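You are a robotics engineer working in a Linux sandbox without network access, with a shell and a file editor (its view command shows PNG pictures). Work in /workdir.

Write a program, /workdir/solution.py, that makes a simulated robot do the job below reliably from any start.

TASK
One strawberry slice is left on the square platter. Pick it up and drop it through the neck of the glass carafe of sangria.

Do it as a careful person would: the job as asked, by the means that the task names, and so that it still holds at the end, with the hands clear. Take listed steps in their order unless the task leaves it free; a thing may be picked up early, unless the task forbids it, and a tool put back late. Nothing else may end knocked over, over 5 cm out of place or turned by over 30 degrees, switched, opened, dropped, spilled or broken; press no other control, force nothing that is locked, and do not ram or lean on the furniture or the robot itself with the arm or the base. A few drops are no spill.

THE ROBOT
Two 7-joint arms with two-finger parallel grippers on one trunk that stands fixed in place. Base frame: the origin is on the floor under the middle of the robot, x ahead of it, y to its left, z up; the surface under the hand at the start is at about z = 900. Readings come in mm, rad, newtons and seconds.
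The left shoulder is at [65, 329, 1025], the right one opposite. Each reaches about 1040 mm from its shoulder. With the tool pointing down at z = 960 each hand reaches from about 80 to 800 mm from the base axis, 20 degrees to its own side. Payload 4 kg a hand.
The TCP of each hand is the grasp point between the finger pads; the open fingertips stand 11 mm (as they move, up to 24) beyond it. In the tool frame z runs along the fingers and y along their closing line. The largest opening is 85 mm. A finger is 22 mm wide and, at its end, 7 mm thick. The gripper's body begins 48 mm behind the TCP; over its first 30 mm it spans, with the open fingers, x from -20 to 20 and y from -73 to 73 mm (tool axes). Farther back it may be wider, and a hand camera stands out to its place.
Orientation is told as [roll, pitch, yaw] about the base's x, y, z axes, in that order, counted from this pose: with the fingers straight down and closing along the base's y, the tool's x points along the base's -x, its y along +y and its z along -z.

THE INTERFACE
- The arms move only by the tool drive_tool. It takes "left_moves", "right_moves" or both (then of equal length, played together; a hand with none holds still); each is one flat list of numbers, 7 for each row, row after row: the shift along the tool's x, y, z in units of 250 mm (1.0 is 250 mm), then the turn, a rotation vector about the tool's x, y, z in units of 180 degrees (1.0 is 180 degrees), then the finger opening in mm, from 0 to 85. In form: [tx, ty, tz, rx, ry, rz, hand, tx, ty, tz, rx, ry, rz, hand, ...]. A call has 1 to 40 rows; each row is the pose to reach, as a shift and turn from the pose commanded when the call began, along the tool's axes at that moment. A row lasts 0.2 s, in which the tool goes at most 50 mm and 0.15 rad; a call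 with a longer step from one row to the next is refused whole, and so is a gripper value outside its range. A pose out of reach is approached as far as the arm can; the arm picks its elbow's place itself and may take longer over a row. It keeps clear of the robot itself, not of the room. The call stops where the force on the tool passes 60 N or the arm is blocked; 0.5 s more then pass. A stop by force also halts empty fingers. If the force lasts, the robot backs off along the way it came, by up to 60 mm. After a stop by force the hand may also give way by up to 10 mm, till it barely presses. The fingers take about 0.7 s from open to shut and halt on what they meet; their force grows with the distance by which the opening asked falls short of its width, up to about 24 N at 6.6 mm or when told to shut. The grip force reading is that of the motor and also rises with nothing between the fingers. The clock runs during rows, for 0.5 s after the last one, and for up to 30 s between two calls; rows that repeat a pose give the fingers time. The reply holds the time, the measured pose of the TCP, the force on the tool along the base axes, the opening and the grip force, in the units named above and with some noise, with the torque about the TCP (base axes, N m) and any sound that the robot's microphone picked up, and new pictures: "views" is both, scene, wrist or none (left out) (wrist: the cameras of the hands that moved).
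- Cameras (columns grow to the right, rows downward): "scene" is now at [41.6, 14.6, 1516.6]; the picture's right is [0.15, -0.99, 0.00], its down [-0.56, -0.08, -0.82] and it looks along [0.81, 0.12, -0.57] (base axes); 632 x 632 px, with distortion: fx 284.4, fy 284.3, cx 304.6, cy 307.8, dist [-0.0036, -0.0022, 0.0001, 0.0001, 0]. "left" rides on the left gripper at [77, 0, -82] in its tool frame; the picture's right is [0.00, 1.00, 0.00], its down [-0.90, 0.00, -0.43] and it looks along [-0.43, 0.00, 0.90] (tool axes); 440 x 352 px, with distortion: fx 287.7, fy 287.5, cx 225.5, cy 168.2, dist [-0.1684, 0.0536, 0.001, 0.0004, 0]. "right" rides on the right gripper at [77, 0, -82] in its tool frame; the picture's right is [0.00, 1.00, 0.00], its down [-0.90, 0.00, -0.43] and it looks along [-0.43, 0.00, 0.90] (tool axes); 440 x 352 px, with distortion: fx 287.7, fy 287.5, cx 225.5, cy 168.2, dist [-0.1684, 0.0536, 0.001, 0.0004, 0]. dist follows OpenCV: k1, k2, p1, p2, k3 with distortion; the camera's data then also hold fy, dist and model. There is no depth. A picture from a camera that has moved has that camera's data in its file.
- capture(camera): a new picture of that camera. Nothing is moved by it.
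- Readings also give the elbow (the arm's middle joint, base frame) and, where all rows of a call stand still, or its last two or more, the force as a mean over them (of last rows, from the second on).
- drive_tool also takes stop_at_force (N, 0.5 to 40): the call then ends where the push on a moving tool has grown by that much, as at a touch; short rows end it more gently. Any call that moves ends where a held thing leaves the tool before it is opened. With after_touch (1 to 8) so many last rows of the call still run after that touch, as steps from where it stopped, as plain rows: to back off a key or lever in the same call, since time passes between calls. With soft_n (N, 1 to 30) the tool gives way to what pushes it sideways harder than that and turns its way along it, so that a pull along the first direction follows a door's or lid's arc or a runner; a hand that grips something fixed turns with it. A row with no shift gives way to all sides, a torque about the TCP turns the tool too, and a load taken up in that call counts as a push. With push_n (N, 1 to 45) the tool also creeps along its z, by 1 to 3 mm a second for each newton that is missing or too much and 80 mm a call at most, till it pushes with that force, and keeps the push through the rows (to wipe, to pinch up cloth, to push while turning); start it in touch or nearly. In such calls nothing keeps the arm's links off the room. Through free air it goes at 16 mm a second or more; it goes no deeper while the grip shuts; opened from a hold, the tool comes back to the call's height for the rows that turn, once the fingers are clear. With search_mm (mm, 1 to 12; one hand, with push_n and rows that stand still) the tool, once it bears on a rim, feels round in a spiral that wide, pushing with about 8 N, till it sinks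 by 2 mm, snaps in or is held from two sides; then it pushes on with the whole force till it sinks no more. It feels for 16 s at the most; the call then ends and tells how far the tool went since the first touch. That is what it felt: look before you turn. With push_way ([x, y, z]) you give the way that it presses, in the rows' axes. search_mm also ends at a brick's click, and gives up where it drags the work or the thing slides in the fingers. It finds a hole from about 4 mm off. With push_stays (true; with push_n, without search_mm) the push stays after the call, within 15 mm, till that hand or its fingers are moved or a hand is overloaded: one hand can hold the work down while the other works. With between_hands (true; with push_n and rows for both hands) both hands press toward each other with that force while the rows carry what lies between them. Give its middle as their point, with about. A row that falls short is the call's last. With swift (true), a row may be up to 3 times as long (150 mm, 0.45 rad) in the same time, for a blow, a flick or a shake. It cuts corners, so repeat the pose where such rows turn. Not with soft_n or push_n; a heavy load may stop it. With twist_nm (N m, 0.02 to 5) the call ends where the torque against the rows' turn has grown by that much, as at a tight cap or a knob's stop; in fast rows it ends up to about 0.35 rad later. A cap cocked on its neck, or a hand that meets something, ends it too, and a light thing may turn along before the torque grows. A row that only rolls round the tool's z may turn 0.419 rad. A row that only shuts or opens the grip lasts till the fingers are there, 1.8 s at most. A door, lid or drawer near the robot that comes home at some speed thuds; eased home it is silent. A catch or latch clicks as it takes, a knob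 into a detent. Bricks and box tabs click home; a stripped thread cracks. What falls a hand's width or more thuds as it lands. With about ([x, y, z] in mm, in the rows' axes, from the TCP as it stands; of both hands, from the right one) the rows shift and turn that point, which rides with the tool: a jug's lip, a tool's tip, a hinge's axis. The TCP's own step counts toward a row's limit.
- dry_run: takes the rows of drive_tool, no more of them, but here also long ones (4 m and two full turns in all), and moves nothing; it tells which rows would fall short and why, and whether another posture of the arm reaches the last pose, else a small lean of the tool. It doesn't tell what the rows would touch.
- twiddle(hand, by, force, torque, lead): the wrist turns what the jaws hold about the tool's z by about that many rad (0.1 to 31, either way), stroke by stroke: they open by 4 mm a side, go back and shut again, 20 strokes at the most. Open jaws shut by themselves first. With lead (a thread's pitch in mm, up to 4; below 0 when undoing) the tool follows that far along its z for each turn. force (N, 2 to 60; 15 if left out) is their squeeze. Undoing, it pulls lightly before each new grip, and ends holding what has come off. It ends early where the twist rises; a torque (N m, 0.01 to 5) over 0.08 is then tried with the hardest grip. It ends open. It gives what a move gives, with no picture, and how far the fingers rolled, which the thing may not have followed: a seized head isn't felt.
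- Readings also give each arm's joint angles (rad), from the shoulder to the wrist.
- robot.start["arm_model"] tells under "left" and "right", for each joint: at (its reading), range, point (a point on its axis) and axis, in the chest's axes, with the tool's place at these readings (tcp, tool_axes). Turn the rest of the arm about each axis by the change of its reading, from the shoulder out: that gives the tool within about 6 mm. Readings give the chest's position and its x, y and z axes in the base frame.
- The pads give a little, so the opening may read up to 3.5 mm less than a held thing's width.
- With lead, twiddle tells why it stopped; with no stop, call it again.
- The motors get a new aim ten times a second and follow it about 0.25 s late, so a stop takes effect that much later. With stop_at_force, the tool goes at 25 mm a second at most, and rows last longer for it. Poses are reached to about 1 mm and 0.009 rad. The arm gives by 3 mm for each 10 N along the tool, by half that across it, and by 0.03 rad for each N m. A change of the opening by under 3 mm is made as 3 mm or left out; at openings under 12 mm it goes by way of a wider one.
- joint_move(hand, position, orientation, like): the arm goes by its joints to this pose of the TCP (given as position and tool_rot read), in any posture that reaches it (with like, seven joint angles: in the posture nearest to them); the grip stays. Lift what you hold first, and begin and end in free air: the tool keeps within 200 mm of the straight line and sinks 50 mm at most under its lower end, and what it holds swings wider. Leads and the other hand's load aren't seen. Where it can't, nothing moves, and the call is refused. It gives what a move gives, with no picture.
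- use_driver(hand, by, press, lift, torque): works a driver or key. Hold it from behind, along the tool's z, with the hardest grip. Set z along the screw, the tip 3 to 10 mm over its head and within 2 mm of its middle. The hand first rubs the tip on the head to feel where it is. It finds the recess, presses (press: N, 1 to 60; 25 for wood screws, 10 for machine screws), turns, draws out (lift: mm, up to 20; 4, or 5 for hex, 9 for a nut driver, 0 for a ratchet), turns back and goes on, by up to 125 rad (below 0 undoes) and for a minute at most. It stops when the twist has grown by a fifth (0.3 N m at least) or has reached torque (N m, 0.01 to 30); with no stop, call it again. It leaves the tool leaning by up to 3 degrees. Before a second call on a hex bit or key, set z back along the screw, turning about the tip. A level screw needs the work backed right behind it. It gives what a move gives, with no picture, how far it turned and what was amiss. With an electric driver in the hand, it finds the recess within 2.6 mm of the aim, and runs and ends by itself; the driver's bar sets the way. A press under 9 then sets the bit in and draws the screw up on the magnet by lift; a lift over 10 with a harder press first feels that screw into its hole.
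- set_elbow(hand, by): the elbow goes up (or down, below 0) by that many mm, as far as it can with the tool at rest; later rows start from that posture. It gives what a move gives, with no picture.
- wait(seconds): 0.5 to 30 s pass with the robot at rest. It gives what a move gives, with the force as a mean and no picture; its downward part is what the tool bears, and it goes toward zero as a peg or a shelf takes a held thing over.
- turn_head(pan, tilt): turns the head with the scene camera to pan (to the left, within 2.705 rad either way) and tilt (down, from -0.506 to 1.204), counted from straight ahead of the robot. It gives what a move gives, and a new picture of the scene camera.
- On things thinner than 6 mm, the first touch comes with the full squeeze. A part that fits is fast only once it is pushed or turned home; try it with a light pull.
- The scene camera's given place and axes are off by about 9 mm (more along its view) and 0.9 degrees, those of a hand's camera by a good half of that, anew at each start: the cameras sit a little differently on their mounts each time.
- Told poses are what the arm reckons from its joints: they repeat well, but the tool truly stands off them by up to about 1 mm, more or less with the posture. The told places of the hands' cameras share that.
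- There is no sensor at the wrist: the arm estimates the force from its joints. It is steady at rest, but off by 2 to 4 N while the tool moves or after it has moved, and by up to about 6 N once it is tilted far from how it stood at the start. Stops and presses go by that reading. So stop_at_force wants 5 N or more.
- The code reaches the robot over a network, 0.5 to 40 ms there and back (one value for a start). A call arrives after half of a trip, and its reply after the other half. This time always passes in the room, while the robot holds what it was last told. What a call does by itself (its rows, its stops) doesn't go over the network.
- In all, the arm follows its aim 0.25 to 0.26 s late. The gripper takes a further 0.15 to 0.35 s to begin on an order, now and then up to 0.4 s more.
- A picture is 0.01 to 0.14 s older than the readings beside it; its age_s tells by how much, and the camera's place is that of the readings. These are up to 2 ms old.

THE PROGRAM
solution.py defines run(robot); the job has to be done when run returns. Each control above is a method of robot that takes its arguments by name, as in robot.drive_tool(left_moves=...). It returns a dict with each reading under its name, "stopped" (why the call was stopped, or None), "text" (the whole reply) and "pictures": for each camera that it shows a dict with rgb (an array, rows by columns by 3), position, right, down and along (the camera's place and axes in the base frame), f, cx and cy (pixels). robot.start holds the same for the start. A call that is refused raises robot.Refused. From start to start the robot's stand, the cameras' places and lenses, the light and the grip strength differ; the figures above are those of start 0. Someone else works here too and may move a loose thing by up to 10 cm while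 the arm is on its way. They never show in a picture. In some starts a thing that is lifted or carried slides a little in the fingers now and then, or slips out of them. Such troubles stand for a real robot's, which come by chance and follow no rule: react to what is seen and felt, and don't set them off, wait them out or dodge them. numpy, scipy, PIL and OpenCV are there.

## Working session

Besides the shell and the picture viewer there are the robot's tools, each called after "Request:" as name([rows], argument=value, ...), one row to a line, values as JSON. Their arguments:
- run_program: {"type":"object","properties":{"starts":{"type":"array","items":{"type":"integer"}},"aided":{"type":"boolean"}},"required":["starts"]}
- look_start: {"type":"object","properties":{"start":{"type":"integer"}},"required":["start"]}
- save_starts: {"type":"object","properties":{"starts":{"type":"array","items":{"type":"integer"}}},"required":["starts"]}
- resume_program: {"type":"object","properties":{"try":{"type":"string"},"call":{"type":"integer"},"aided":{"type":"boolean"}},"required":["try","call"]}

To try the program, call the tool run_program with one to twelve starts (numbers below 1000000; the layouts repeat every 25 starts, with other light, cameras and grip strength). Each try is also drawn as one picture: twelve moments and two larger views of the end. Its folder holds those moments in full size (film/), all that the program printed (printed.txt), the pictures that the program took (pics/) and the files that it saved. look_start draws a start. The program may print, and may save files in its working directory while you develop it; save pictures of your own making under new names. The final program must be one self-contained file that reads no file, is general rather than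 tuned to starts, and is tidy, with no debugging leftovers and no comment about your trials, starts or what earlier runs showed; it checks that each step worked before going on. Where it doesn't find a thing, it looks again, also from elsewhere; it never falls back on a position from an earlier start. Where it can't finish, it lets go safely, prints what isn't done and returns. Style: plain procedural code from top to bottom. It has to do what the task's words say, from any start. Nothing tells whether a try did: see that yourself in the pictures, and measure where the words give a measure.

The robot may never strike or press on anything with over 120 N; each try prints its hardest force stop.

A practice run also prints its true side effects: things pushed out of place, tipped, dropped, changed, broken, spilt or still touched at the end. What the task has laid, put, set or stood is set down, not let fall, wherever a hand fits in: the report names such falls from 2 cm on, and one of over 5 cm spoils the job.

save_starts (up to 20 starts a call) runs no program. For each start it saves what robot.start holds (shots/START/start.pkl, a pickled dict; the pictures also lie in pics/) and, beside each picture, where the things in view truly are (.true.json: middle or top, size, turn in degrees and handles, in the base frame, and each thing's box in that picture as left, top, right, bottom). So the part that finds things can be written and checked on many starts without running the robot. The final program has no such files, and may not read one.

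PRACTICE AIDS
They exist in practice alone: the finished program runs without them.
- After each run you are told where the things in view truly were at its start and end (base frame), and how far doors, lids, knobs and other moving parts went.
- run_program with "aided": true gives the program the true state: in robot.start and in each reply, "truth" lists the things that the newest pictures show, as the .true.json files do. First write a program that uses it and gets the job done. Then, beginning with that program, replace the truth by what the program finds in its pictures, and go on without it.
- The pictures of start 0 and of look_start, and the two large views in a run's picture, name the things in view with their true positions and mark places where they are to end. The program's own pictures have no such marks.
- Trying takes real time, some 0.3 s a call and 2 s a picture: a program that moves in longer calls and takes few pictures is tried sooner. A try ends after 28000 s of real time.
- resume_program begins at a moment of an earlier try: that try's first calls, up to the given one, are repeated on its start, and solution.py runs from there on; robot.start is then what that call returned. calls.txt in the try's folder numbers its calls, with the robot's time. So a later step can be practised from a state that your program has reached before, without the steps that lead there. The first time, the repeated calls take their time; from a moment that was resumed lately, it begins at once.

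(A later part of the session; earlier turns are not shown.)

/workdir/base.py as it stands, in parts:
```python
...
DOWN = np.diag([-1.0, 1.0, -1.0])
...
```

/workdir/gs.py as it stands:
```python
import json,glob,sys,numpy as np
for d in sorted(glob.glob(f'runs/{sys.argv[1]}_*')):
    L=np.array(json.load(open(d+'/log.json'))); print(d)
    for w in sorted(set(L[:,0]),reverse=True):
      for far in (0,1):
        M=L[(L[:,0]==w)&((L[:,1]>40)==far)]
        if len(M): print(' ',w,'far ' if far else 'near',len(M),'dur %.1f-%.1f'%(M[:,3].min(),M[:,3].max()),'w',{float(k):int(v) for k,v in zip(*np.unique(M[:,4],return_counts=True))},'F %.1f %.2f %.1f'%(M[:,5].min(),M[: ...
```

Request:
run_program(starts=[1,6,9,10], aided=true)

```text
start 1: the program ran to its end; ended at 112 s after 100 calls; force stops 0; side effects: strawberry slice is still touched; picture: runs/013_start1/film.png
truly, at the start (base frame, mm): strawberry slice middle [420.0, -52.0, 911.0], turned -90.0 degrees; sangria carafe middle [660.0, -50.0, 1009.0], turned -90.0 degrees; red wine bottle middle [604.0, 270.0, 1049.0], turned -102.0 degrees; brandy cap middle [725.0, -324.0, 1126.0], turned -137.0 degrees; square platter middle [420.0, -50.0, 914.0], turned -90.0 degrees; wooden spoon middle [552.0, 550.0, 908.0], turned 92.0 degrees; brandy bottle middle [725.0, -324.0, 1017.0], turned -137.0 degrees; apple wedge middle [700.0, 510.0, 911.0], turned 0.0 degrees; orange slice middle [664.0, 567.0, 909.0], turned 75.0 degrees; garnish dish middle [700.0, 550.0, 916.0], turned -90.0 degrees
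truly, at the end (base frame, mm): strawberry slice middle [419.0, -53.0, 911.0], turned -93.0 degrees; sangria carafe middle [660.0, -50.0, 1009.0], turned -90.0 degrees; square platter middle [420.0, -50.0, 914.0], turned -90.0 degrees; serving drawer middle [476.0, 15.0, 761.0], slid to 0.0 (shut 0.0, open 400.0); red wine bottle middle [604.0, 270.0, 1049.0], turned -102.0 degrees; wooden spoon middle [552.0, 550.0, 908.0], turned 92.0 degrees; brandy bottle middle [725.0, -324.0, 1017.0], turned -137.0 degrees; apple wedge middle [700.0, 510.0, 911.0], turned 0.0 degrees; orange slice middle [664.0, 567.0, 909.0], turned 75.0 degrees; garnish dish middle [700.0, 550.0, 916.0], turned -90.0 degrees
truly, parts that move: serving drawer slides from 0 (shut) to 400 (open) mm: 0 at the start, 0 to 0 on the way, 0 at the end
23 23.2 [0.1, 0.2, 0.0] 23.2 0.0 [  0.  -1. -37.] 0
22.8 22.8 [0.4, 0.4, 0.3] 22.8 0.1 [ -0.  -4. -21.] 0
22.6 22.8 [0.1, 0.6, 0.7] 22.8 0.3 [ -0.  -4. -21.] 0
22.6 23.2 [0.3, 0.7, 0.3] 23.2 0.3 [ -1.  -4. -21.] 0
22.6 23.2 [0.0, 0.0, 0.2] 23.2 0.4 [  0.  -4. -21.] 0
22.4 22.4 [0.4, 0.1, 1.0] 22.4 0.2 [ -0.  -4. -21.] 1
22.4 22.8 [0.8, 0.7, 0.4] 22.8 0.7 [ -0.  -4. -20.] 0
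22.4 22.8 [0.6, 0.2, 0.3] 22.8 0.5 [ -1.  -3. -21.] 1
event (21, 42, 42.4, 1.3, 18.4, 12.9) 11

start 6: the program ran to its end; ended at 107 s after 96 calls; force stops 0; side effects: strawberry slice broken; picture: runs/013_start6/film.png
truly, at the start (base frame, mm): strawberry slice middle [420.0, 48.0, 911.0], turned -90.0 degrees; sangria carafe middle [660.0, 50.0, 1009.0], turned -90.0 degrees; red wine bottle middle [604.0, 370.0, 1049.0], turned -102.0 degrees; square platter middle [420.0, 50.0, 914.0], turned -90.0 degrees; brandy cap middle [725.0, -224.0, 1126.0], turned -137.0 degrees; brandy bottle middle [725.0, -224.0, 1017.0], turned -137.0 degrees; wooden spoon middle [552.0, 650.0, 908.0], turned 92.0 degrees; serving drawer middle [476.0, 115.0, 761.0], slid to 0.0 (shut 0.0, open 400.0)
truly, at the end (base frame, mm): strawberry slice middle [421.0, 46.0, 911.0], turned -89.0 degrees; sangria carafe middle [660.0, 50.0, 1009.0], turned -90.0 degrees; square platter middle [420.0, 50.0, 914.0], turned -90.0 degrees; serving drawer middle [476.0, 115.0, 761.0], slid to 0.0 (shut 0.0, open 400.0); red wine bottle middle [604.0, 370.0, 1049.0], turned -102.0 degrees; brandy bottle middle [725.0, -224.0, 1017.0], turned -137.0 degrees; wooden spoon middle [552.0, 650.0, 908.0], turned 92.0 degrees
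truly, parts that move: serving drawer slides from 0 (shut) to 400 (open) mm: 0 at the start, 0 to 0 on the way, 0 at the end
23 23.2 [0.2, 0.3, 0.2] 23.2 0.9 [ -1.  -2. -21.] 0
22.8 23.2 [0.0, 0.8, 0.7] 23.2 0.3 [ -0.  -1. -22.] 0
22.6 23.2 [0.1, 0.3, 0.1] 23.2 0.2 [  0.  -1. -22.] 1
22.6 23.2 [0.4, 0.2, 0.2] 23.2 0.6 [ -0.  -1. -22.] 0
22.6 23.2 [0.2, 0.1, 0.1] 23.2 0.0 [ -1.  -2. -22.] 0
22.4 22.4 [0.7, 0.1, 0.8] 22.4 0.4 [ -1.  -1. -22.] 1
22.4 22.4 [0.5, 0.5, 0.2] 22.4 0.4 [ -1.  -1. -22.] 1
22.4 22.4 [0.1, 0.6, 1.0] 22.8 0.7 [ -0.  -2. -21.] 1
event (21, 42, 42.4, 2.0, 21.1, 0.2) 9

start 9: the program ran to its end; ended at 92 s after 82 calls; force stops 0; side effects: strawberry slice is still touched; picture: runs/013_start9/film.png
truly, at the start (base frame, mm): strawberry slice middle [420.0, 48.0, 911.0], turned -90.0 degrees; sangria carafe middle [660.0, 50.0, 1009.0], turned -90.0 degrees; red wine bottle middle [604.0, 370.0, 1049.0], turned -102.0 degrees; square platter middle [420.0, 50.0, 914.0], turned -90.0 degrees; brandy cap middle [725.0, -224.0, 1126.0], turned -137.0 degrees; brandy bottle middle [725.0, -224.0, 1017.0], turned -137.0 degrees; wooden spoon middle [552.0, 650.0, 908.0], turned 92.0 degrees; serving drawer middle [476.0, 115.0, 761.0], slid to 0.0 (shut 0.0, open 400.0)
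truly, at the end (base frame, mm): strawberry slice middle [420.0, 47.0, 911.0], turned -90.0 degrees; sangria carafe middle [660.0, 50.0, 1009.0], turned -90.0 degrees; square platter middle [420.0, 50.0, 914.0], turned -90.0 degrees; serving drawer middle [476.0, 115.0, 761.0], slid to 0.0 (shut 0.0, open 400.0); red wine bottle middle [604.0, 370.0, 1049.0], turned -102.0 degrees; brandy bottle middle [725.0, -224.0, 1017.0], turned -137.0 degrees; wooden spoon middle [552.0, 650.0, 908.0], turned 92.0 degrees
truly, parts that move: serving drawer slides from 0 (shut) to 400 (open) mm: 0 at the start, 0 to 0 on the way, 0 at the end
23 23.6 [0.1, 0.0, 0.1] 23.6 0.1 [  1.  -2. -36.] 0
22.8 22.8 [0.3, 0.3, 0.1] 22.8 1.0 [  0.  -2. -21.] 1
22.6 23.2 [0.6, 0.2, 0.7] 23.2 0.1 [  0.  -2. -20.] 1
22.6 23.2 [0.7, 0.5, 0.1] 23.2 0.6 [  0.  -2. -20.] 1
22.6 23.2 [0.1, 0.2, 0.3] 23.2 0.2 [  0.  -3. -23.] 4
22.4 22.4 [0.4, 0.7, 0.5] 22.4 0.4 [  0.  -2. -20.] 1
22.4 22.8 [0.4, 0.0, 0.4] 22.8 0.6 [ -0.  -3. -21.] 0
22.4 23.2 [0.7, 0.5, 0.6] 23.2 1.2 [  0.  -3. -20.] 1
event (21, 42, 42.4, 2.0, 21.2, 0.1) 2

start 10: the program ran to its end; ended at 91 s after 82 calls; force stops 0; side effects: strawberry slice broken; picture: runs/013_start10/film.png
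truly, at the start (base frame, mm): strawberry slice middle [420.0, -52.0, 911.0], turned -90.0 degrees; sangria carafe middle [660.0, -50.0, 1009.0], turned -90.0 degrees; red wine bottle middle [604.0, 270.0, 1049.0], turned -102.0 degrees; brandy cap middle [725.0, -324.0, 1126.0], turned -137.0 degrees; square platter middle [420.0, -50.0, 914.0], turned -90.0 degrees; wooden spoon middle [552.0, 550.0, 908.0], turned 92.0 degrees; brandy bottle middle [725.0, -324.0, 1017.0], turned -137.0 degrees; apple wedge middle [700.0, 510.0, 911.0], turned 0.0 degrees; orange slice middle [664.0, 567.0, 909.0], turned 75.0 degrees; garnish dish middle [700.0, 550.0, 916.0], turned -90.0 degrees
truly, at the end (base frame, mm): strawberry slice middle [420.0, -57.0, 911.0], turned -97.0 degrees; sangria carafe middle [660.0, -50.0, 1009.0], turned -90.0 degrees; square platter middle [420.0, -50.0, 914.0], turned -90.0 degrees; serving drawer middle [476.0, 15.0, 761.0], slid to 0.0 (shut 0.0, open 400.0); red wine bottle middle [604.0, 270.0, 1049.0], turned -102.0 degrees; wooden spoon middle [552.0, 550.0, 908.0], turned 92.0 degrees; brandy bottle middle [725.0, -324.0, 1017.0], turned -137.0 degrees; apple wedge middle [700.0, 510.0, 911.0], turned 0.0 degrees; orange slice middle [664.0, 567.0, 909.0], turned 75.0 degrees; garnish dish middle [700.0, 550.0, 916.0], turned -90.0 degrees
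truly, parts that move: serving drawer slides from 0 (shut) to 400 (open) mm: 0 at the start, 0 to 0 on the way, 0 at the end
23 23.8 [0.2, 0.1, 0.1] 23.8 0.0 [  0.  -2. -36.] 0
22.8 22.6 [0.0, 1.0, 0.3] 22.6 0.5 [ -1.  -7. -20.] 1
22.6 22.6 [0.5, 0.4, 0.3] 22.6 0.6 [ -1.  -7. -20.] 1
22.6 22.6 [0.4, 1.3, 0.0] 22.6 0.4 [ -0.  -7. -20.] 0
22.6 22.6 [0.2, 0.3, 0.6] 23.0 0.0 [ -0.  -7. -20.] 0
22.4 23.0 [0.4, 0.9, 0.2] 23.0 0.3 [ -0.  -7. -20.] 0
22.4 23.0 [0.1, 0.6, 0.4] 23.0 0.3 [ -0.  -7. -20.] 0
22.4 22.2 [0.2, 0.7, 0.3] 22.2 0.6 [ -1.  -7. -20.] 1
event (21, 42, 42.1, 1.8, 17.9, 0.1) 2
```

```bash
cd /workdir; python3 gs.py 013
```

```text
runs/013_start1
  21.0 far  12 dur 1.1-1.6 w {18.4: 1, 20.8: 4, 21.2: 1, 21.6: 6} F 1.1 2.42 12.9
runs/013_start10
  21.0 far  3 dur 1.1-1.8 w {17.9: 1, 19.9: 1, 21.1: 1} F 0.1 1.53 3.5
runs/013_start6
  21.0 far  10 dur 1.1-2.0 w {20.0: 1, 20.4: 2, 21.1: 3, 21.6: 4} F 0.2 1.56 3.4
runs/013_start9
  21.0 far  3 dur 1.1-2.0 w {21.2: 1, 21.6: 2} F 0.1 0.70 1.2
```

```bash
cd /workdir; cat > data.py <<'E'
import json,glob,cv2,numpy as np
from base import *
def load(f):
    p=json.load(open(f[:-4]+'.json'))
    for k in ('position','right','down','along','dist'): p[k]=np.array(p[k],float)
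    p['rgb']=cv2.imread(f)[...,::-1].copy(); return p
def run_views(d):
    L=[x for x in json.load(open(d+'/log.json')) if x['cam']]
    P=[load(f) for f in sorted(glob.glob(d+'/pics/*_right.png'))[1:]]
    out={}
    for x,p in zip(L,P):
        assert np.allclose(x['cam'],p['position'])
        x['pic']=p; x['R']=Rot.from_euler('xyz',x['rot']).as_matrix()@DOWN; x['p']=np.array(x['p']); out[x['tag']]=x
    return out
def true(x,name): return np.array([t[1] for t in x['truth'] if t[0]==name][0])
E
cat > v1.py <<'E'
import numpy as np, cv2
from scipy.ndimage import map_coordinates
def project(pic, pts):
    d = np.asarray(pts, float) - pic["position"]
    z = np.maximum(d @ pic["along"], 1.0)
    x, y = d @ pic["right"] / z, d @ pic["down"] / z
    k1, k2, p1, p2, k3 = pic.get("dist", np.zeros(5))
    r2 = x * x + y * y
    k = 1 + r2 * (k1 + r2 * (k2 + r2 * k3))
    u = x * k + 2 * p1 * x * y + p2 * (r2 + 2 * x * x)
    v = y * k + 2 * p2 * x * y + p1 * (r2 + 2 * y * y)
    return pic["cx"] + pic["f"] * u, pic["cy"] + pic.get("fy", pic["f"]) * v
def sample(pic, image, pts, outside=np.nan):
    u, v = project(pic, pts)
    return map_coordinates(image, [v, u], order=1, cval=outside)
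def grid(*axes):
    return np.stack(np.meshgrid(*axes, indexing="ij"), -1).reshape(-1, len(axes))
def log_grey(pic, blur):
    return cv2.GaussianBlur(np.log(pic["rgb"].astype(np.float32).mean(2) + 12), (0, 0), blur)
def pad_edges(w, tip=23.0):
    y, back = w/2, tip-37.5
    edges = [((11,y,tip),(11,y+7,tip),(0,0,1),6), ((10,y,tip),(-10,y,tip),(0,1,0),6), ((-11,y,tip-2),(-11,y,back+2),(0,1,0),8),
             ((11,y+7,tip-1),(11,y+7,back+1),(0,1,0),8), ((11,y+2,back),(11,y+7,back),(0,0,1),4), ((11,y+1.5,tip-1),(11,y+1.5,back+1),(0,1,0),8)]
    pts = np.vstack([np.linspace(a,b,n) for a,b,_,n in edges]); nor=np.vstack([np.tile(c,(n,1)) for _,_,c,n in edges])
    m=[1,-1,1]
    return np.vstack([pts,pts*m]), np.vstack([nor,nor*m])
def calibrate(views):
    best=np.zeros(3)
    for reach,step,blur,gap in ((15,1.5,1.5,1.0),(2,0.4,0.8,0.6)):
        a=np.arange(-reach,reach+.01,step)
        shifts=best+grid(a,a,np.arange(-2*reach,2*reach+.01,step))
        score=0
        for pic,p,R,w in views:
            pts,nor=pad_edges(w); im=log_grey(pic,blur)
            off=(shifts@np.array([pic['down'],pic['right'],pic['along']]))[:,None]
            d=sample(pic,im,p+(pts+gap*nor)@R.T-off,0)-sample(pic,im,p+(pts-gap*nor)@R.T-off,0)
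            score=score+np.sqrt(np.abs(d)).mean(1)
        best=shifts[np.argmax(score)]
    return best,score.max()/len(views)
def fix(pic,shift):
    return dict(pic,position=pic['position']+shift@np.array([pic['down'],pic['right'],pic['along']]))
E
cat > t1.py <<'E'
from data import *; from v1 import *
import pickle,time
ims=[];C={}
for d in sorted(glob.glob('runs/006_*')):
    V=run_views(d); vs=[(V[k]['pic'],V[k]['p'],V[k]['R'],V[k]['w']) for k in ('hover1100','hover1000','hover950')]
    x=V['hover1000']; t=time.time()
    res=[calibrate([v]) for v in vs]
    print(d[-6:],np.round(x['R'].T@(x['pic']['position']-x['p']),1),[(np.round(a,1).tolist(),round(float(b),2)) for a,b in res],round(time.time()-t,1))
    C[d]=res[1][0]
    pic=fix(x['pic'],res[1][0]); u,v=project(pic,x['p']+pad_edges(x['w'])[0]@x['R'].T)
    im=cv2.resize(pic['rgb'][180:340,120:330,::-1],None,fx=2.2,fy=2.2,interpolation=cv2.INTER_CUBIC)
    for a,b in zip(u,v): cv2.circle(im,(int((a-120+.5)*2.2),int((b-180+.5)*2.2)),1,(0,255,0),-1)
    ims.append(im)
pickle.dump(C,open('calib.pkl','wb'))
cv2.imwrite('z.png',np.vstack([np.hstack(ims[:3]),np.hstack(ims[3:6])]))
E
python3 t1.py
```

```text
start0 [ 77.   -0.5 -81. ] [([-2.6, 3.0, 1.1], 0.63), ([-2.2, 3.0, 0.8], 0.68), ([-2.3, 3.0, 0.4], 0.67)] 0.9
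start1 [ 77.    0.6 -81.3] [([-5.2, 5.6, -5.2], 0.64), ([-6.4, 5.6, -4.4], 0.64), ([-6.4, 5.6, -3.7], 0.65)] 0.8
start3 [ 77.2  -0.7 -81.3] [([1.5, -0.4, 16.5], 0.61), ([1.5, -0.0, 17.3], 0.64), ([1.1, -0.4, 16.9], 0.64)] 0.7
start4 [ 77.3   0.4 -80.7] [([-7.1, -3.0, 0.8], 0.65), ([-9.0, -3.4, 2.6], 0.67), ([-9.0, -3.4, 2.6], 0.65)] 0.8
start5 [ 77.5  -0.2 -80.8] [([-1.1, -1.5, 12.4], 0.59), ([-1.1, -1.5, 12.0], 0.63), ([-1.1, -1.5, 12.8], 0.63)] 0.7
start6 [ 76.9  -0.2 -81.2] [([0.4, 3.0, 7.9], 0.64), ([1.1, 3.4, 7.8], 0.66), ([0.7, 3.4, 8.0], 0.65)] 0.9
start7 [ 77.5   0.5 -81.3] [([-3.0, 4.9, -1.9], 0.61), ([-3.4, 4.5, -0.8], 0.65), ([-3.0, 4.9, -1.1], 0.63)] 0.7
start8 [ 76.5  -0.4 -81.3] [([-4.1, -1.5, 10.2], 0.68), ([-4.9, -1.5, 12.0], 0.68), ([-4.9, -1.5, 11.3], 0.67)] 0.9
```

View /workdir/z.png

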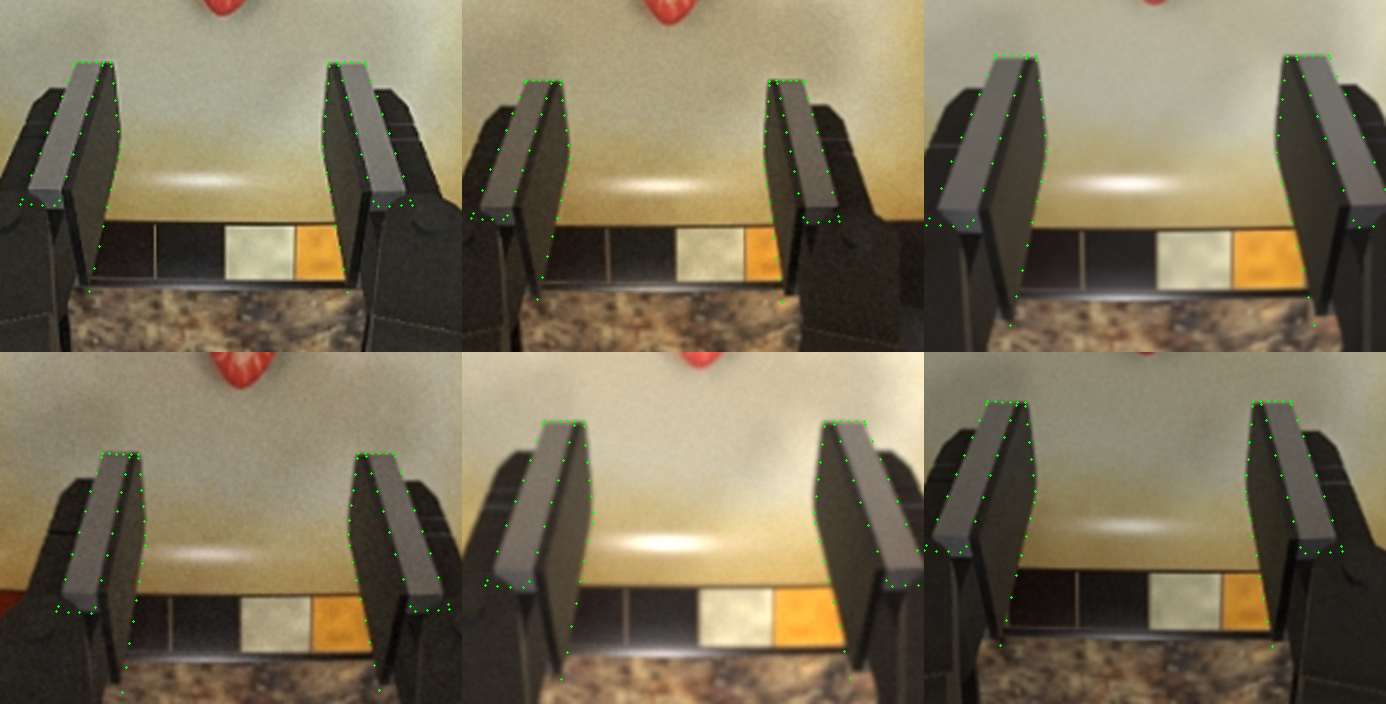

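```bash
cd /workdir; sed -i 's/tip-37.5/tip-35.0/' v1.py; python3 t1.py | cut -c1-150; cat > t2.py <<'E'
from data import *; from v1 import *
import pickle
C=pickle.load(open('calib.pkl','rb'))
# top views of the slice at its true place, and polar profiles of the carafe
ims=[];pol=[]
for d in sorted(C):
    V=run_views(d); col=[]
    for k in ('hover1100','hover1000','hover950','low'):
        x=V[k]; pic=fix(x['pic'],C[d]); s=true(x,'strawberry slice')
        a=np.arange(-24,24.01,.4); g=grid(a,a); P=np.c_[g+s[:2],np.full(len(g),914.5)]
        im=np.dstack([sample(pic,pic['rgb'][...,c].astype(float),P,0).reshape(len(a),-1) for c in (2,1,0)]).astype(np.uint8)
        cv2.rectangle(im,(int(60-11.5/.4),int(60-15.5/.4)),(int(60+11.5/.4),int(60+15.5/.4)),(0,255,0),1) if 0 else cv2.rectangle(im,(int(60-15.5/.4),int(60-11.5/.4)),(int(60+15.5/.4),int(60+11.5/.4)),(0,255,0),1)
        col.append(im)
    x=V['carafe1175']; pic=fix(x['pic'],C[d]); c=true(x,'sangria carafe')
    a=np.linspace(-62,62,121); g=grid(a,a)
    for k,z in (('carafe1190',1118),('carafe1165',1118),('carafe1190',1085)):
        pic=fix(V[k]['pic'],C[d]); P=np.c_[g+c[:2],np.full(len(g),z)]
        im=np.dstack([sample(pic,pic['rgb'][...,c].astype(float),P,0).reshape(len(a),-1) for c in (2,1,0)]).astype(np.uint8)
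        col.append(im)
    ims.append(np.vstack(col))
cv2.imwrite('z.png',cv2.resize(np.hstack(ims),None,fx=1.3,fy=1.3))
E
python3 t2.py
```

```text
start0 [ 77.   -0.5 -81. ] [([-2.6, 3.0, 0.4], 0.67), ([-2.2, 3.0, -0.0], 0.72), ([-2.2, 3.0, -0.0], 0.72)] 0.9
start1 [ 77.    0.6 -81.3] [([-5.6, 5.6, -4.5], 0.63), ([-6.4, 5.6, -4.5], 0.68), ([-6.0, 5.6, -4.1], 0.7)] 0.7
start3 [ 77.2  -0.7 -81.3] [([1.5, -0.4, 16.9], 0.64), ([1.5, -0.0, 16.9], 0.68), ([1.5, -0.4, 16.9], 0.69)] 0.8
start4 [ 77.3   0.4 -80.7] [([-8.6, -3.0, 2.6], 0.65), ([-9.0, -3.4, 2.6], 0.69), ([-8.6, -3.4, 3.0], 0.69)] 0.8
start5 [ 77.5  -0.2 -80.8] [([-1.1, -1.5, 12.0], 0.64), ([-1.1, -1.5, 12.0], 0.67), ([-0.7, -1.5, 12.8], 0.67)] 0.8
start6 [ 76.9  -0.2 -81.2] [([0.4, 3.0, 7.5], 0.68), ([1.1, 3.4, 7.8], 0.69), ([0.8, 3.4, 7.5], 0.71)] 0.8
start7 [ 77.5   0.5 -81.3] [([-3.0, 4.9, -1.9], 0.66), ([-3.0, 4.5, -1.5], 0.68), ([-3.0, 4.9, -1.1], 0.68)] 0.8
start8 [ 76.5  -0.4 -81.3] [([-4.9, -1.5, 11.2], 0.7), ([-4.5, -1.5, 11.6], 0.72), ([-4.9, -1.5, 11.2], 0.73)] 0.8
```

View /workdir/z.png

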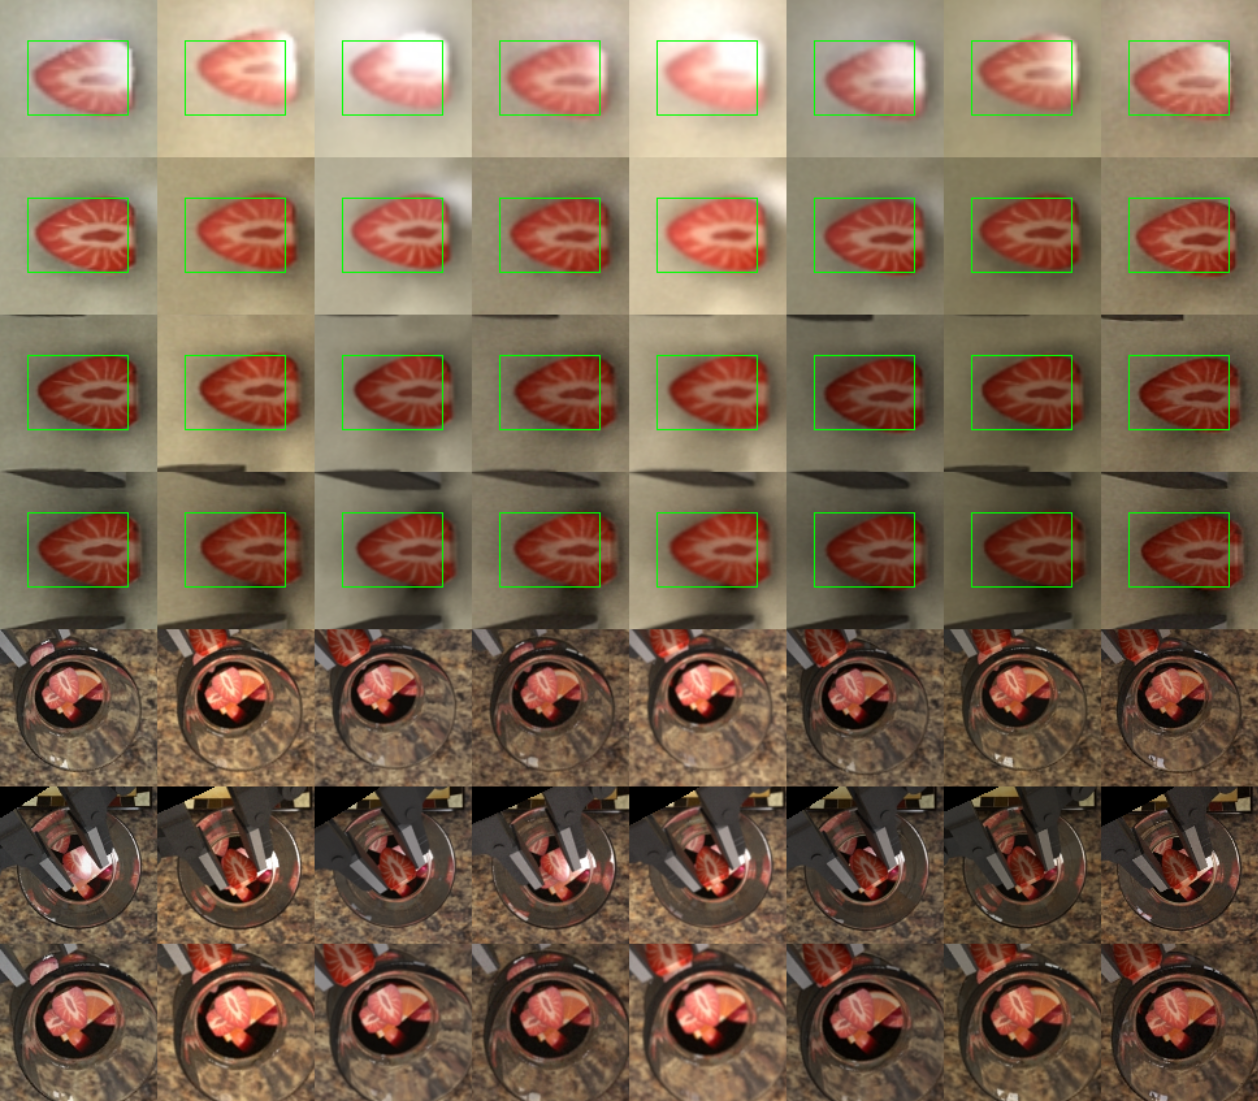

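```bash
cd /workdir; cat > t3.py <<'E'
from data import *; from v1 import *
import pickle
C=pickle.load(open('calib.pkl','rb'))
Z=np.arange(1020,1135,1.); Rr=np.arange(15,70,.5); th=np.linspace(0,2*np.pi,72,endpoint=False)
E=0;Q=0;n=0
for d in sorted(C):
    V=run_views(d)
    for k in ('carafe1190','carafe1175','end'):
        x=V[k]; pic=fix(x['pic'],C[d]); c=true(x,'sangria carafe'); im=log_grey(pic,0.7)
        def ring(dr):
            g=grid(Z,Rr+dr,th); return sample(pic,im,np.c_[c[0]+g[:,1]*np.cos(g[:,2]),c[1]+g[:,1]*np.sin(g[:,2]),g[:,0]]).reshape(len(Z),len(Rr),-1)
        a,b,e=ring(-1.2),ring(0),ring(1.2)
        E=E+np.nanmean(np.clip(e-a,-.5,.5),2); Q=Q+np.nanmean(np.clip(np.minimum(a,e)-b,-.2,.2),2); n+=1
E/=n;Q/=n
for M,nm in ((E,'edge'),(Q,'ridge')):
    i,j=np.unravel_index(np.nanargmax(M),M.shape); print(nm,Z[i],Rr[j],M[i,j])
f=lambda M:cv2.resize(cv2.normalize(np.nan_to_num(M[::-1]),None,0,255,cv2.NORM_MINMAX).astype(np.uint8),None,fx=4,fy=4)
# scene side view
st=pickle.load(open('shots/8/start.pkl','rb')); pic=st['pictures']['scene']
yy=np.arange(-80,80,.5); zz=np.arange(1130,900,-.5); g=grid(zz,yy); P=np.c_[np.full(len(g),660),-g[:,1],g[:,0]]
sv=np.dstack([sample(pic,pic['rgb'][...,c].astype(float),P,0).reshape(len(zz),-1) for c in (2,1,0)]).astype(np.uint8)
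cv2.imwrite('z.png',np.hstack([cv2.cvtColor(np.hstack([f(E),f(Q)]),cv2.COLOR_GRAY2BGR),sv]))
E
python3 t3.py 2>&1 | grep -v -i warn
```

```text
edge 1076.0 33.0 0.20251584
ridge 1025.0 69.5 -0.046422064
```

View /workdir/z.png

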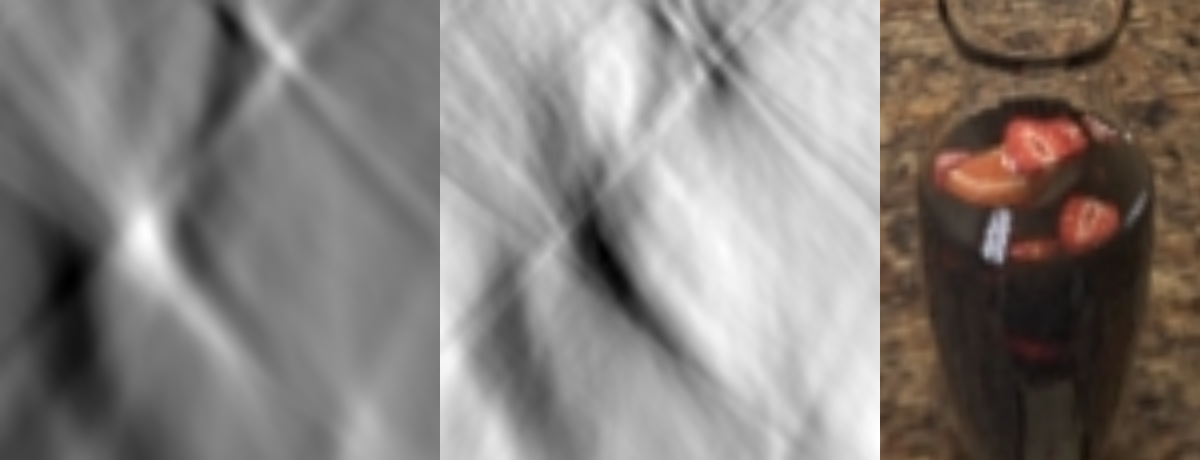

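```bash
cd /workdir && ls && cat base.py && cat v1.py && cat data.py && cat sheet.py
```

```text
approach.py
base.py
calib.pkl
data.py
gs.py
ik.py
m.png
mont.py
pics
runs
sheet.py
sheet_right.png
sheet_scene.png
shots
solution.py
start0
t1.py
t2.py
t3.py
tab.py
tab.txt
tab2.py
v1.py
z.png
import numpy as np, cv2
from scipy.spatial.transform import Rotation as Rot

DOWN = np.diag([-1.0, 1.0, -1.0])

def pose(r, hand):
    return np.array(r[hand+'_position'], float), Rot.from_euler('xyz', r[hand+'_tool_rot']).as_matrix() @ DOWN

def axes(yaw, lean=0.0, toward=0.0):
    ax = np.array([np.sin(toward), -np.cos(toward), 0.0])
    return Rot.from_rotvec(ax*lean).as_matrix() @ Rot.from_euler('z', yaw).as_matrix() @ DOWN

def rows(r, hand, p, R, w, step=30, turn=0.12):
    p0, R0 = pose(r, hand)
    d = R0.T @ (np.array(p, float)-p0)
    rv = Rot.from_matrix(R0.T @ R).as_rotvec()
    n = int(max(1, np.ceil(np.linalg.norm(d)/step), np.ceil(np.linalg.norm(rv)/turn)))
    out = []
    for i in range(1, n+1):
        out += [float(v) for v in (*(d*i/n/250), *(rv*i/n/np.pi), w)]
    return out

def go(robot, r, hand, p, R, w, step=30, **kw):
    q = robot.drive_tool(**{hand+'_moves': rows(r, hand, p, R, w, step)}, **kw)
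    p1, R1 = pose(q, hand)
    print('go', np.round(p,1), '->', p1, 'rot err %.3f' % Rot.from_matrix(R1.T@R).magnitude(), 'w', q[hand+'_gripper_width'], 'g', q[hand+'_grasp_force'], 'F', q[hand+'_ft_force'], q['stopped'], q[hand+'_joint angles'], q[hand+'_elbow'], 't', q['t'])
    return q

def fk(model, q):
    R, p = np.array(model['tool_axes']).T, np.array(model['tcp'], float)
    for at, now, pt, ax in reversed(list(zip(model['at'], q, model['point'], model['axis']))):
        T = Rot.from_rotvec(np.array(ax)/np.linalg.norm(ax)*(now-at)).as_matrix()
        R, p = T@R, T@(p-pt)+pt
    return p, R
import numpy as np, cv2
from scipy.ndimage import map_coordinates
def project(pic, pts):
    d = np.asarray(pts, float) - pic["position"]
    z = np.maximum(d @ pic["along"], 1.0)
    x, y = d @ pic["right"] / z, d @ pic["down"] / z
    k1, k2, p1, p2, k3 = pic.get("dist", np.zeros(5))
    r2 = x * x + y * y
    k = 1 + r2 * (k1 + r2 * (k2 + r2 * k3))
    u = x * k + 2 * p1 * x * y + p2 * (r2 + 2 * x * x)
    v = y * k + 2 * p2 * x * y + p1 * (r2 + 2 * y * y)
    return pic["cx"] + pic["f"] * u, pic["cy"] + pic.get("fy", pic["f"]) * v
def sample(pic, image, pts, outside=np.nan):
    u, v = project(pic, pts)
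    return map_coordinates(image, [v, u], order=1, cval=outside)
def grid(*axes):
    return np.stack(np.meshgrid(*axes, indexing="ij"), -1).reshape(-1, len(axes))
def log_grey(pic, blur):
    return cv2.GaussianBlur(np.log(pic["rgb"].astype(np.float32).mean(2) + 12), (0, 0), blur)
def pad_edges(w, tip=23.0):
    y, back = w/2, tip-35.0
    edges = [((11,y,tip),(11,y+7,tip),(0,0,1),6), ((10,y,tip),(-10,y,tip),(0,1,0),6), ((-11,y,tip-2),(-11,y,back+2),(0,1,0),8),
             ((11,y+7,tip-1),(11,y+7,back+1),(0,1,0),8), ((11,y+2,back),(11,y+7,back),(0,0,1),4), ((11,y+1.5,tip-1),(11,y+1.5,back+1),(0,1,0),8)]
    pts = np.vstack([np.linspace(a,b,n) for a,b,_,n in edges]); nor=np.vstack([np.tile(c,(n,1)) for _,_,c,n in edges])
    m=[1,-1,1]
    return np.vstack([pts,pts*m]), np.vstack([nor,nor*m])
def calibrate(views):
    best=np.zeros(3)
    for reach,step,blur,gap in ((15,1.5,1.5,1.0),(2,0.4,0.8,0.6)):
        a=np.arange(-reach,reach+.01,step)
        shifts=best+grid(a,a,np.arange(-2*reach,2*reach+.01,step))
        score=0
        for pic,p,R,w in views:
            pts,nor=pad_edges(w); im=log_grey(pic,blur)
            off=(shifts@np.array([pic['down'],pic['right'],pic['along']]))[:,None]
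            d=sample(pic,im,p+(pts+gap*nor)@R.T-off,0)-sample(pic,im,p+(pts-gap*nor)@R.T-off,0)
            score=score+np.sqrt(np.abs(d)).mean(1)
        best=shifts[np.argmax(score)]
    return best,score.max()/len(views)
def fix(pic,shift):
    return dict(pic,position=pic['position']+shift@np.array([pic['down'],pic['right'],pic['along']]))
import json,glob,cv2,numpy as np
from base import *
def load(f):
    p=json.load(open(f[:-4]+'.json'))
    for k in ('position','right','down','along','dist'): p[k]=np.array(p[k],float)
    p['rgb']=cv2.imread(f)[...,::-1].copy(); return p
def run_views(d):
    L=[x for x in json.load(open(d+'/log.json')) if x['cam']]
    P=[load(f) for f in sorted(glob.glob(d+'/pics/*_right.png'))[1:]]
    out={}
    for x,p in zip(L,P):
        assert np.allclose(x['cam'],p['position'])
        x['pic']=p; x['R']=Rot.from_euler('xyz',x['rot']).as_matrix()@DOWN; x['p']=np.array(x['p']); out[x['tag']]=x
    return out
def true(x,name): return np.array([t[1] for t in x['truth'] if t[0]==name][0])
import sys,glob,cv2,numpy as np
d,cam=sys.argv[1],sys.argv[2]; cols=int(sys.argv[3]) if len(sys.argv)>3 else 4
fs=sorted(glob.glob(f'{d}/pics/*_{cam}.png'))
if len(sys.argv)>4: fs=[f for f in fs if int(sys.argv[4])<=int(f.split('/')[-1][:3])<=int(sys.argv[5])]
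ims=[]
for f in fs:
    im=cv2.imread(f)
    if cam=='scene': im=im[100:480,150:520].copy()
    cv2.putText(im,f.split('/')[-1][:3],(5,18),0,.6,(0,255,255),2); ims.append(im)
while len(ims)%cols: ims.append(ims[0]*0)
cv2.imwrite(f'sheet_{cam}.png',np.vstack([np.hstack(ims[i:i+cols]) for i in range(0,len(ims),cols)]))
```

```bash
cd /workdir && cat solution.py && cat approach.py && ls runs && ls runs/006_start1 runs/006_start1/pics && ls shots/0 shots/0/pics
```

```text
import numpy as np, cv2
from scipy.spatial.transform import Rotation as Rot

DOWN = np.diag([-1.0, 1.0, -1.0])

def pose(r, hand):
    return np.array(r[hand+'_position'], float), Rot.from_euler('xyz', r[hand+'_tool_rot']).as_matrix() @ DOWN

def axes(yaw, lean=0.0, toward=0.0):
    ax = np.array([np.sin(toward), -np.cos(toward), 0.0])
    return Rot.from_rotvec(ax*lean).as_matrix() @ Rot.from_euler('z', yaw).as_matrix() @ DOWN

def rows(r, hand, p, R, w, step=30, turn=0.12):
    p0, R0 = pose(r, hand)
    d = R0.T @ (np.array(p, float)-p0)
    rv = Rot.from_matrix(R0.T @ R).as_rotvec()
    n = int(max(1, np.ceil(np.linalg.norm(d)/step), np.ceil(np.linalg.norm(rv)/turn)))
    out = []
    for i in range(1, n+1):
        out += [float(v) for v in (*(d*i/n/250), *(rv*i/n/np.pi), w)]
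    return out

def go(robot, r, hand, p, R, w, step=30, **kw):
    q = robot.drive_tool(**{hand+'_moves': rows(r, hand, p, R, w, step)}, **kw)
    p1, R1 = pose(q, hand)
    print('go', np.round(p,1), '->', p1, 'rot err %.3f' % Rot.from_matrix(R1.T@R).magnitude(), 'w', q[hand+'_gripper_width'], 'g', q[hand+'_grasp_force'], 'F', q[hand+'_ft_force'], q['stopped'], q[hand+'_joint angles'], q[hand+'_elbow'], 't', q['t'])
    return q

def fk(model, q):
    R, p = np.array(model['tool_axes']).T, np.array(model['tcp'], float)
    for at, now, pt, ax in reversed(list(zip(model['at'], q, model['point'], model['axis']))):
        T = Rot.from_rotvec(np.array(ax)/np.linalg.norm(ax)*(now-at)).as_matrix()
        R, p = T@R, T@(p-pt)+pt
    return p, R

import json
def quiet(robot, r, p, R, w, step=30, **kw):
    return robot.drive_tool(right_moves=rows(r, 'right', p, R, w, step), **kw)
def approach(robot):
    T = {t['name']: t for t in robot.start['truth']}
    s = np.array(T['strawberry slice']['centre'])
    r = robot.start; h='right'
    q = r[h+'_joint angles']
    like = [-2.2,-.5,-.4,1.4,-.2,1.5,0.6] if q[0]+q[2] < 0 else [1.1,.5,2.3,1.4,-.3,1.5,0.6]
    R = axes(-np.pi/2)
    r = robot.joint_move(hand=h, position=[s[0], s[1]-40, 1130], orientation=[0,0,-np.pi/2], like=like)
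    r = quiet(robot, r, [s[0], s[1]+2, 940], R, 42)
    r = quiet(robot, r, [s[0], s[1]+2, 922], R, 42, step=2, stop_at_force=6)
    return quiet(robot, r, pose(r, h)[0]+[0,0,2.5], R, 42)

def run(robot):
    h='right'; r=approach(robot); log=[]
    p,R=pose(r,h)
    for w in (23,22.8,22.6,22.6,22.6,22.4,22.4,22.4):
        r = robot.drive_tool(right_moves=[0,0,0,0,0,0,30])
        r = robot.drive_tool(right_moves=[0,0,0,0,0,0,w]); w1=r[h+'_gripper_width']
        F=[robot.wait(seconds=0.5)[h+'_grasp_force'] for k in range(3)]
        r = quiet(robot, r, p+[0,0,15], R, w, step=5)
        r = quiet(robot, r, p+[0,40,25], R, w, step=45)
        r = quiet(robot, r, p+[0,0,15], R, w, step=45, views='wrist')
        s=[(x['centre'],x['tilt']) for x in r['truth'] if x['name']=='strawberry slice'][0]
        print(w,w1,F,r[h+'_gripper_width'],r[h+'_grasp_force'],np.round(s[0]-pose(r,h)[0]),s[1])
        r = quiet(robot, r, p, R, w, step=5)
    for w,n in ((21,30),(20.6,20)):
        for k in range(n):
            pre = 42
            r = robot.drive_tool(right_moves=[0,0,0,0,0,0,pre]); t=r['t']; w0=r[h+'_gripper_width']
            r = robot.drive_tool(right_moves=[0,0,0,0,0,0,w])
            log.append((w,pre,w0,round(r['t']-t,2),r[h+'_gripper_width'],r[h+'_grasp_force']))
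            json.dump(log,open('log.json','w'))
            if r['t']-t>1.75 or r[h+'_grasp_force']>7 or r[h+'_grasp_force']<0.3:
                print('event',log[-1],k); return

import json
def quiet(robot, r, p, R, w, step=30, **kw):
    return robot.drive_tool(right_moves=rows(r, 'right', p, R, w, step), **kw)
def approach(robot):
    T = {t['name']: t for t in robot.start['truth']}
    s = np.array(T['strawberry slice']['centre'])
    r = robot.start; h='right'
    q = r[h+'_joint angles']
    like = [-2.2,-.5,-.4,1.4,-.2,1.5,0.6] if q[0]+q[2] < 0 else [1.1,.5,2.3,1.4,-.3,1.5,0.6]
    R = axes(-np.pi/2)
    r = robot.joint_move(hand=h, position=[s[0], s[1]-40, 1130], orientation=[0,0,-np.pi/2], like=like)
    r = quiet(robot, r, [s[0], s[1]+2, 940], R, 42)
    r = quiet(robot, r, [s[0], s[1]+2, 922], R, 42, step=2, stop_at_force=6)
    return quiet(robot, r, pose(r, h)[0]+[0,0,2.5], R, 42)
003_start2
005_start2
006_start0
006_start1
006_start3
006_start4
006_start5
006_start6
006_start7
006_start8
007_start4
008_start4
009_start1
010_start0
011_start0
012_start0
012_start1
012_start4
012_start6
013_start1
013_start10
013_start6
013_start9
runs/006_start1:
calls.txt
film
film.png
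log.json
pics
printed.txt
solution.py

runs/006_start1/pics:
000_left.json
000_left.png
000_right.json
000_right.png
000_scene.json
000_scene.png
001_scene.json
001_scene.png
003_right.json
003_right.png
005_right.json
005_right.png
006_right.json
006_right.png
010_right.json
010_right.png
015_right.json
015_right.png
016_right.json
016_right.png
016_scene.json
016_scene.png
017_right.json
017_right.png
018_right.json
018_right.png
019_right.json
019_right.png
020_right.json
020_right.png
022_right.json
022_right.png
024_right.json
024_right.png
shots/0:
pics
start.pkl

shots/0/pics:
000_left.json
000_left.png
000_left.true.json
000_right.json
000_right.png
000_right.true.json
000_scene.json
000_scene.png
000_scene.true.json
```

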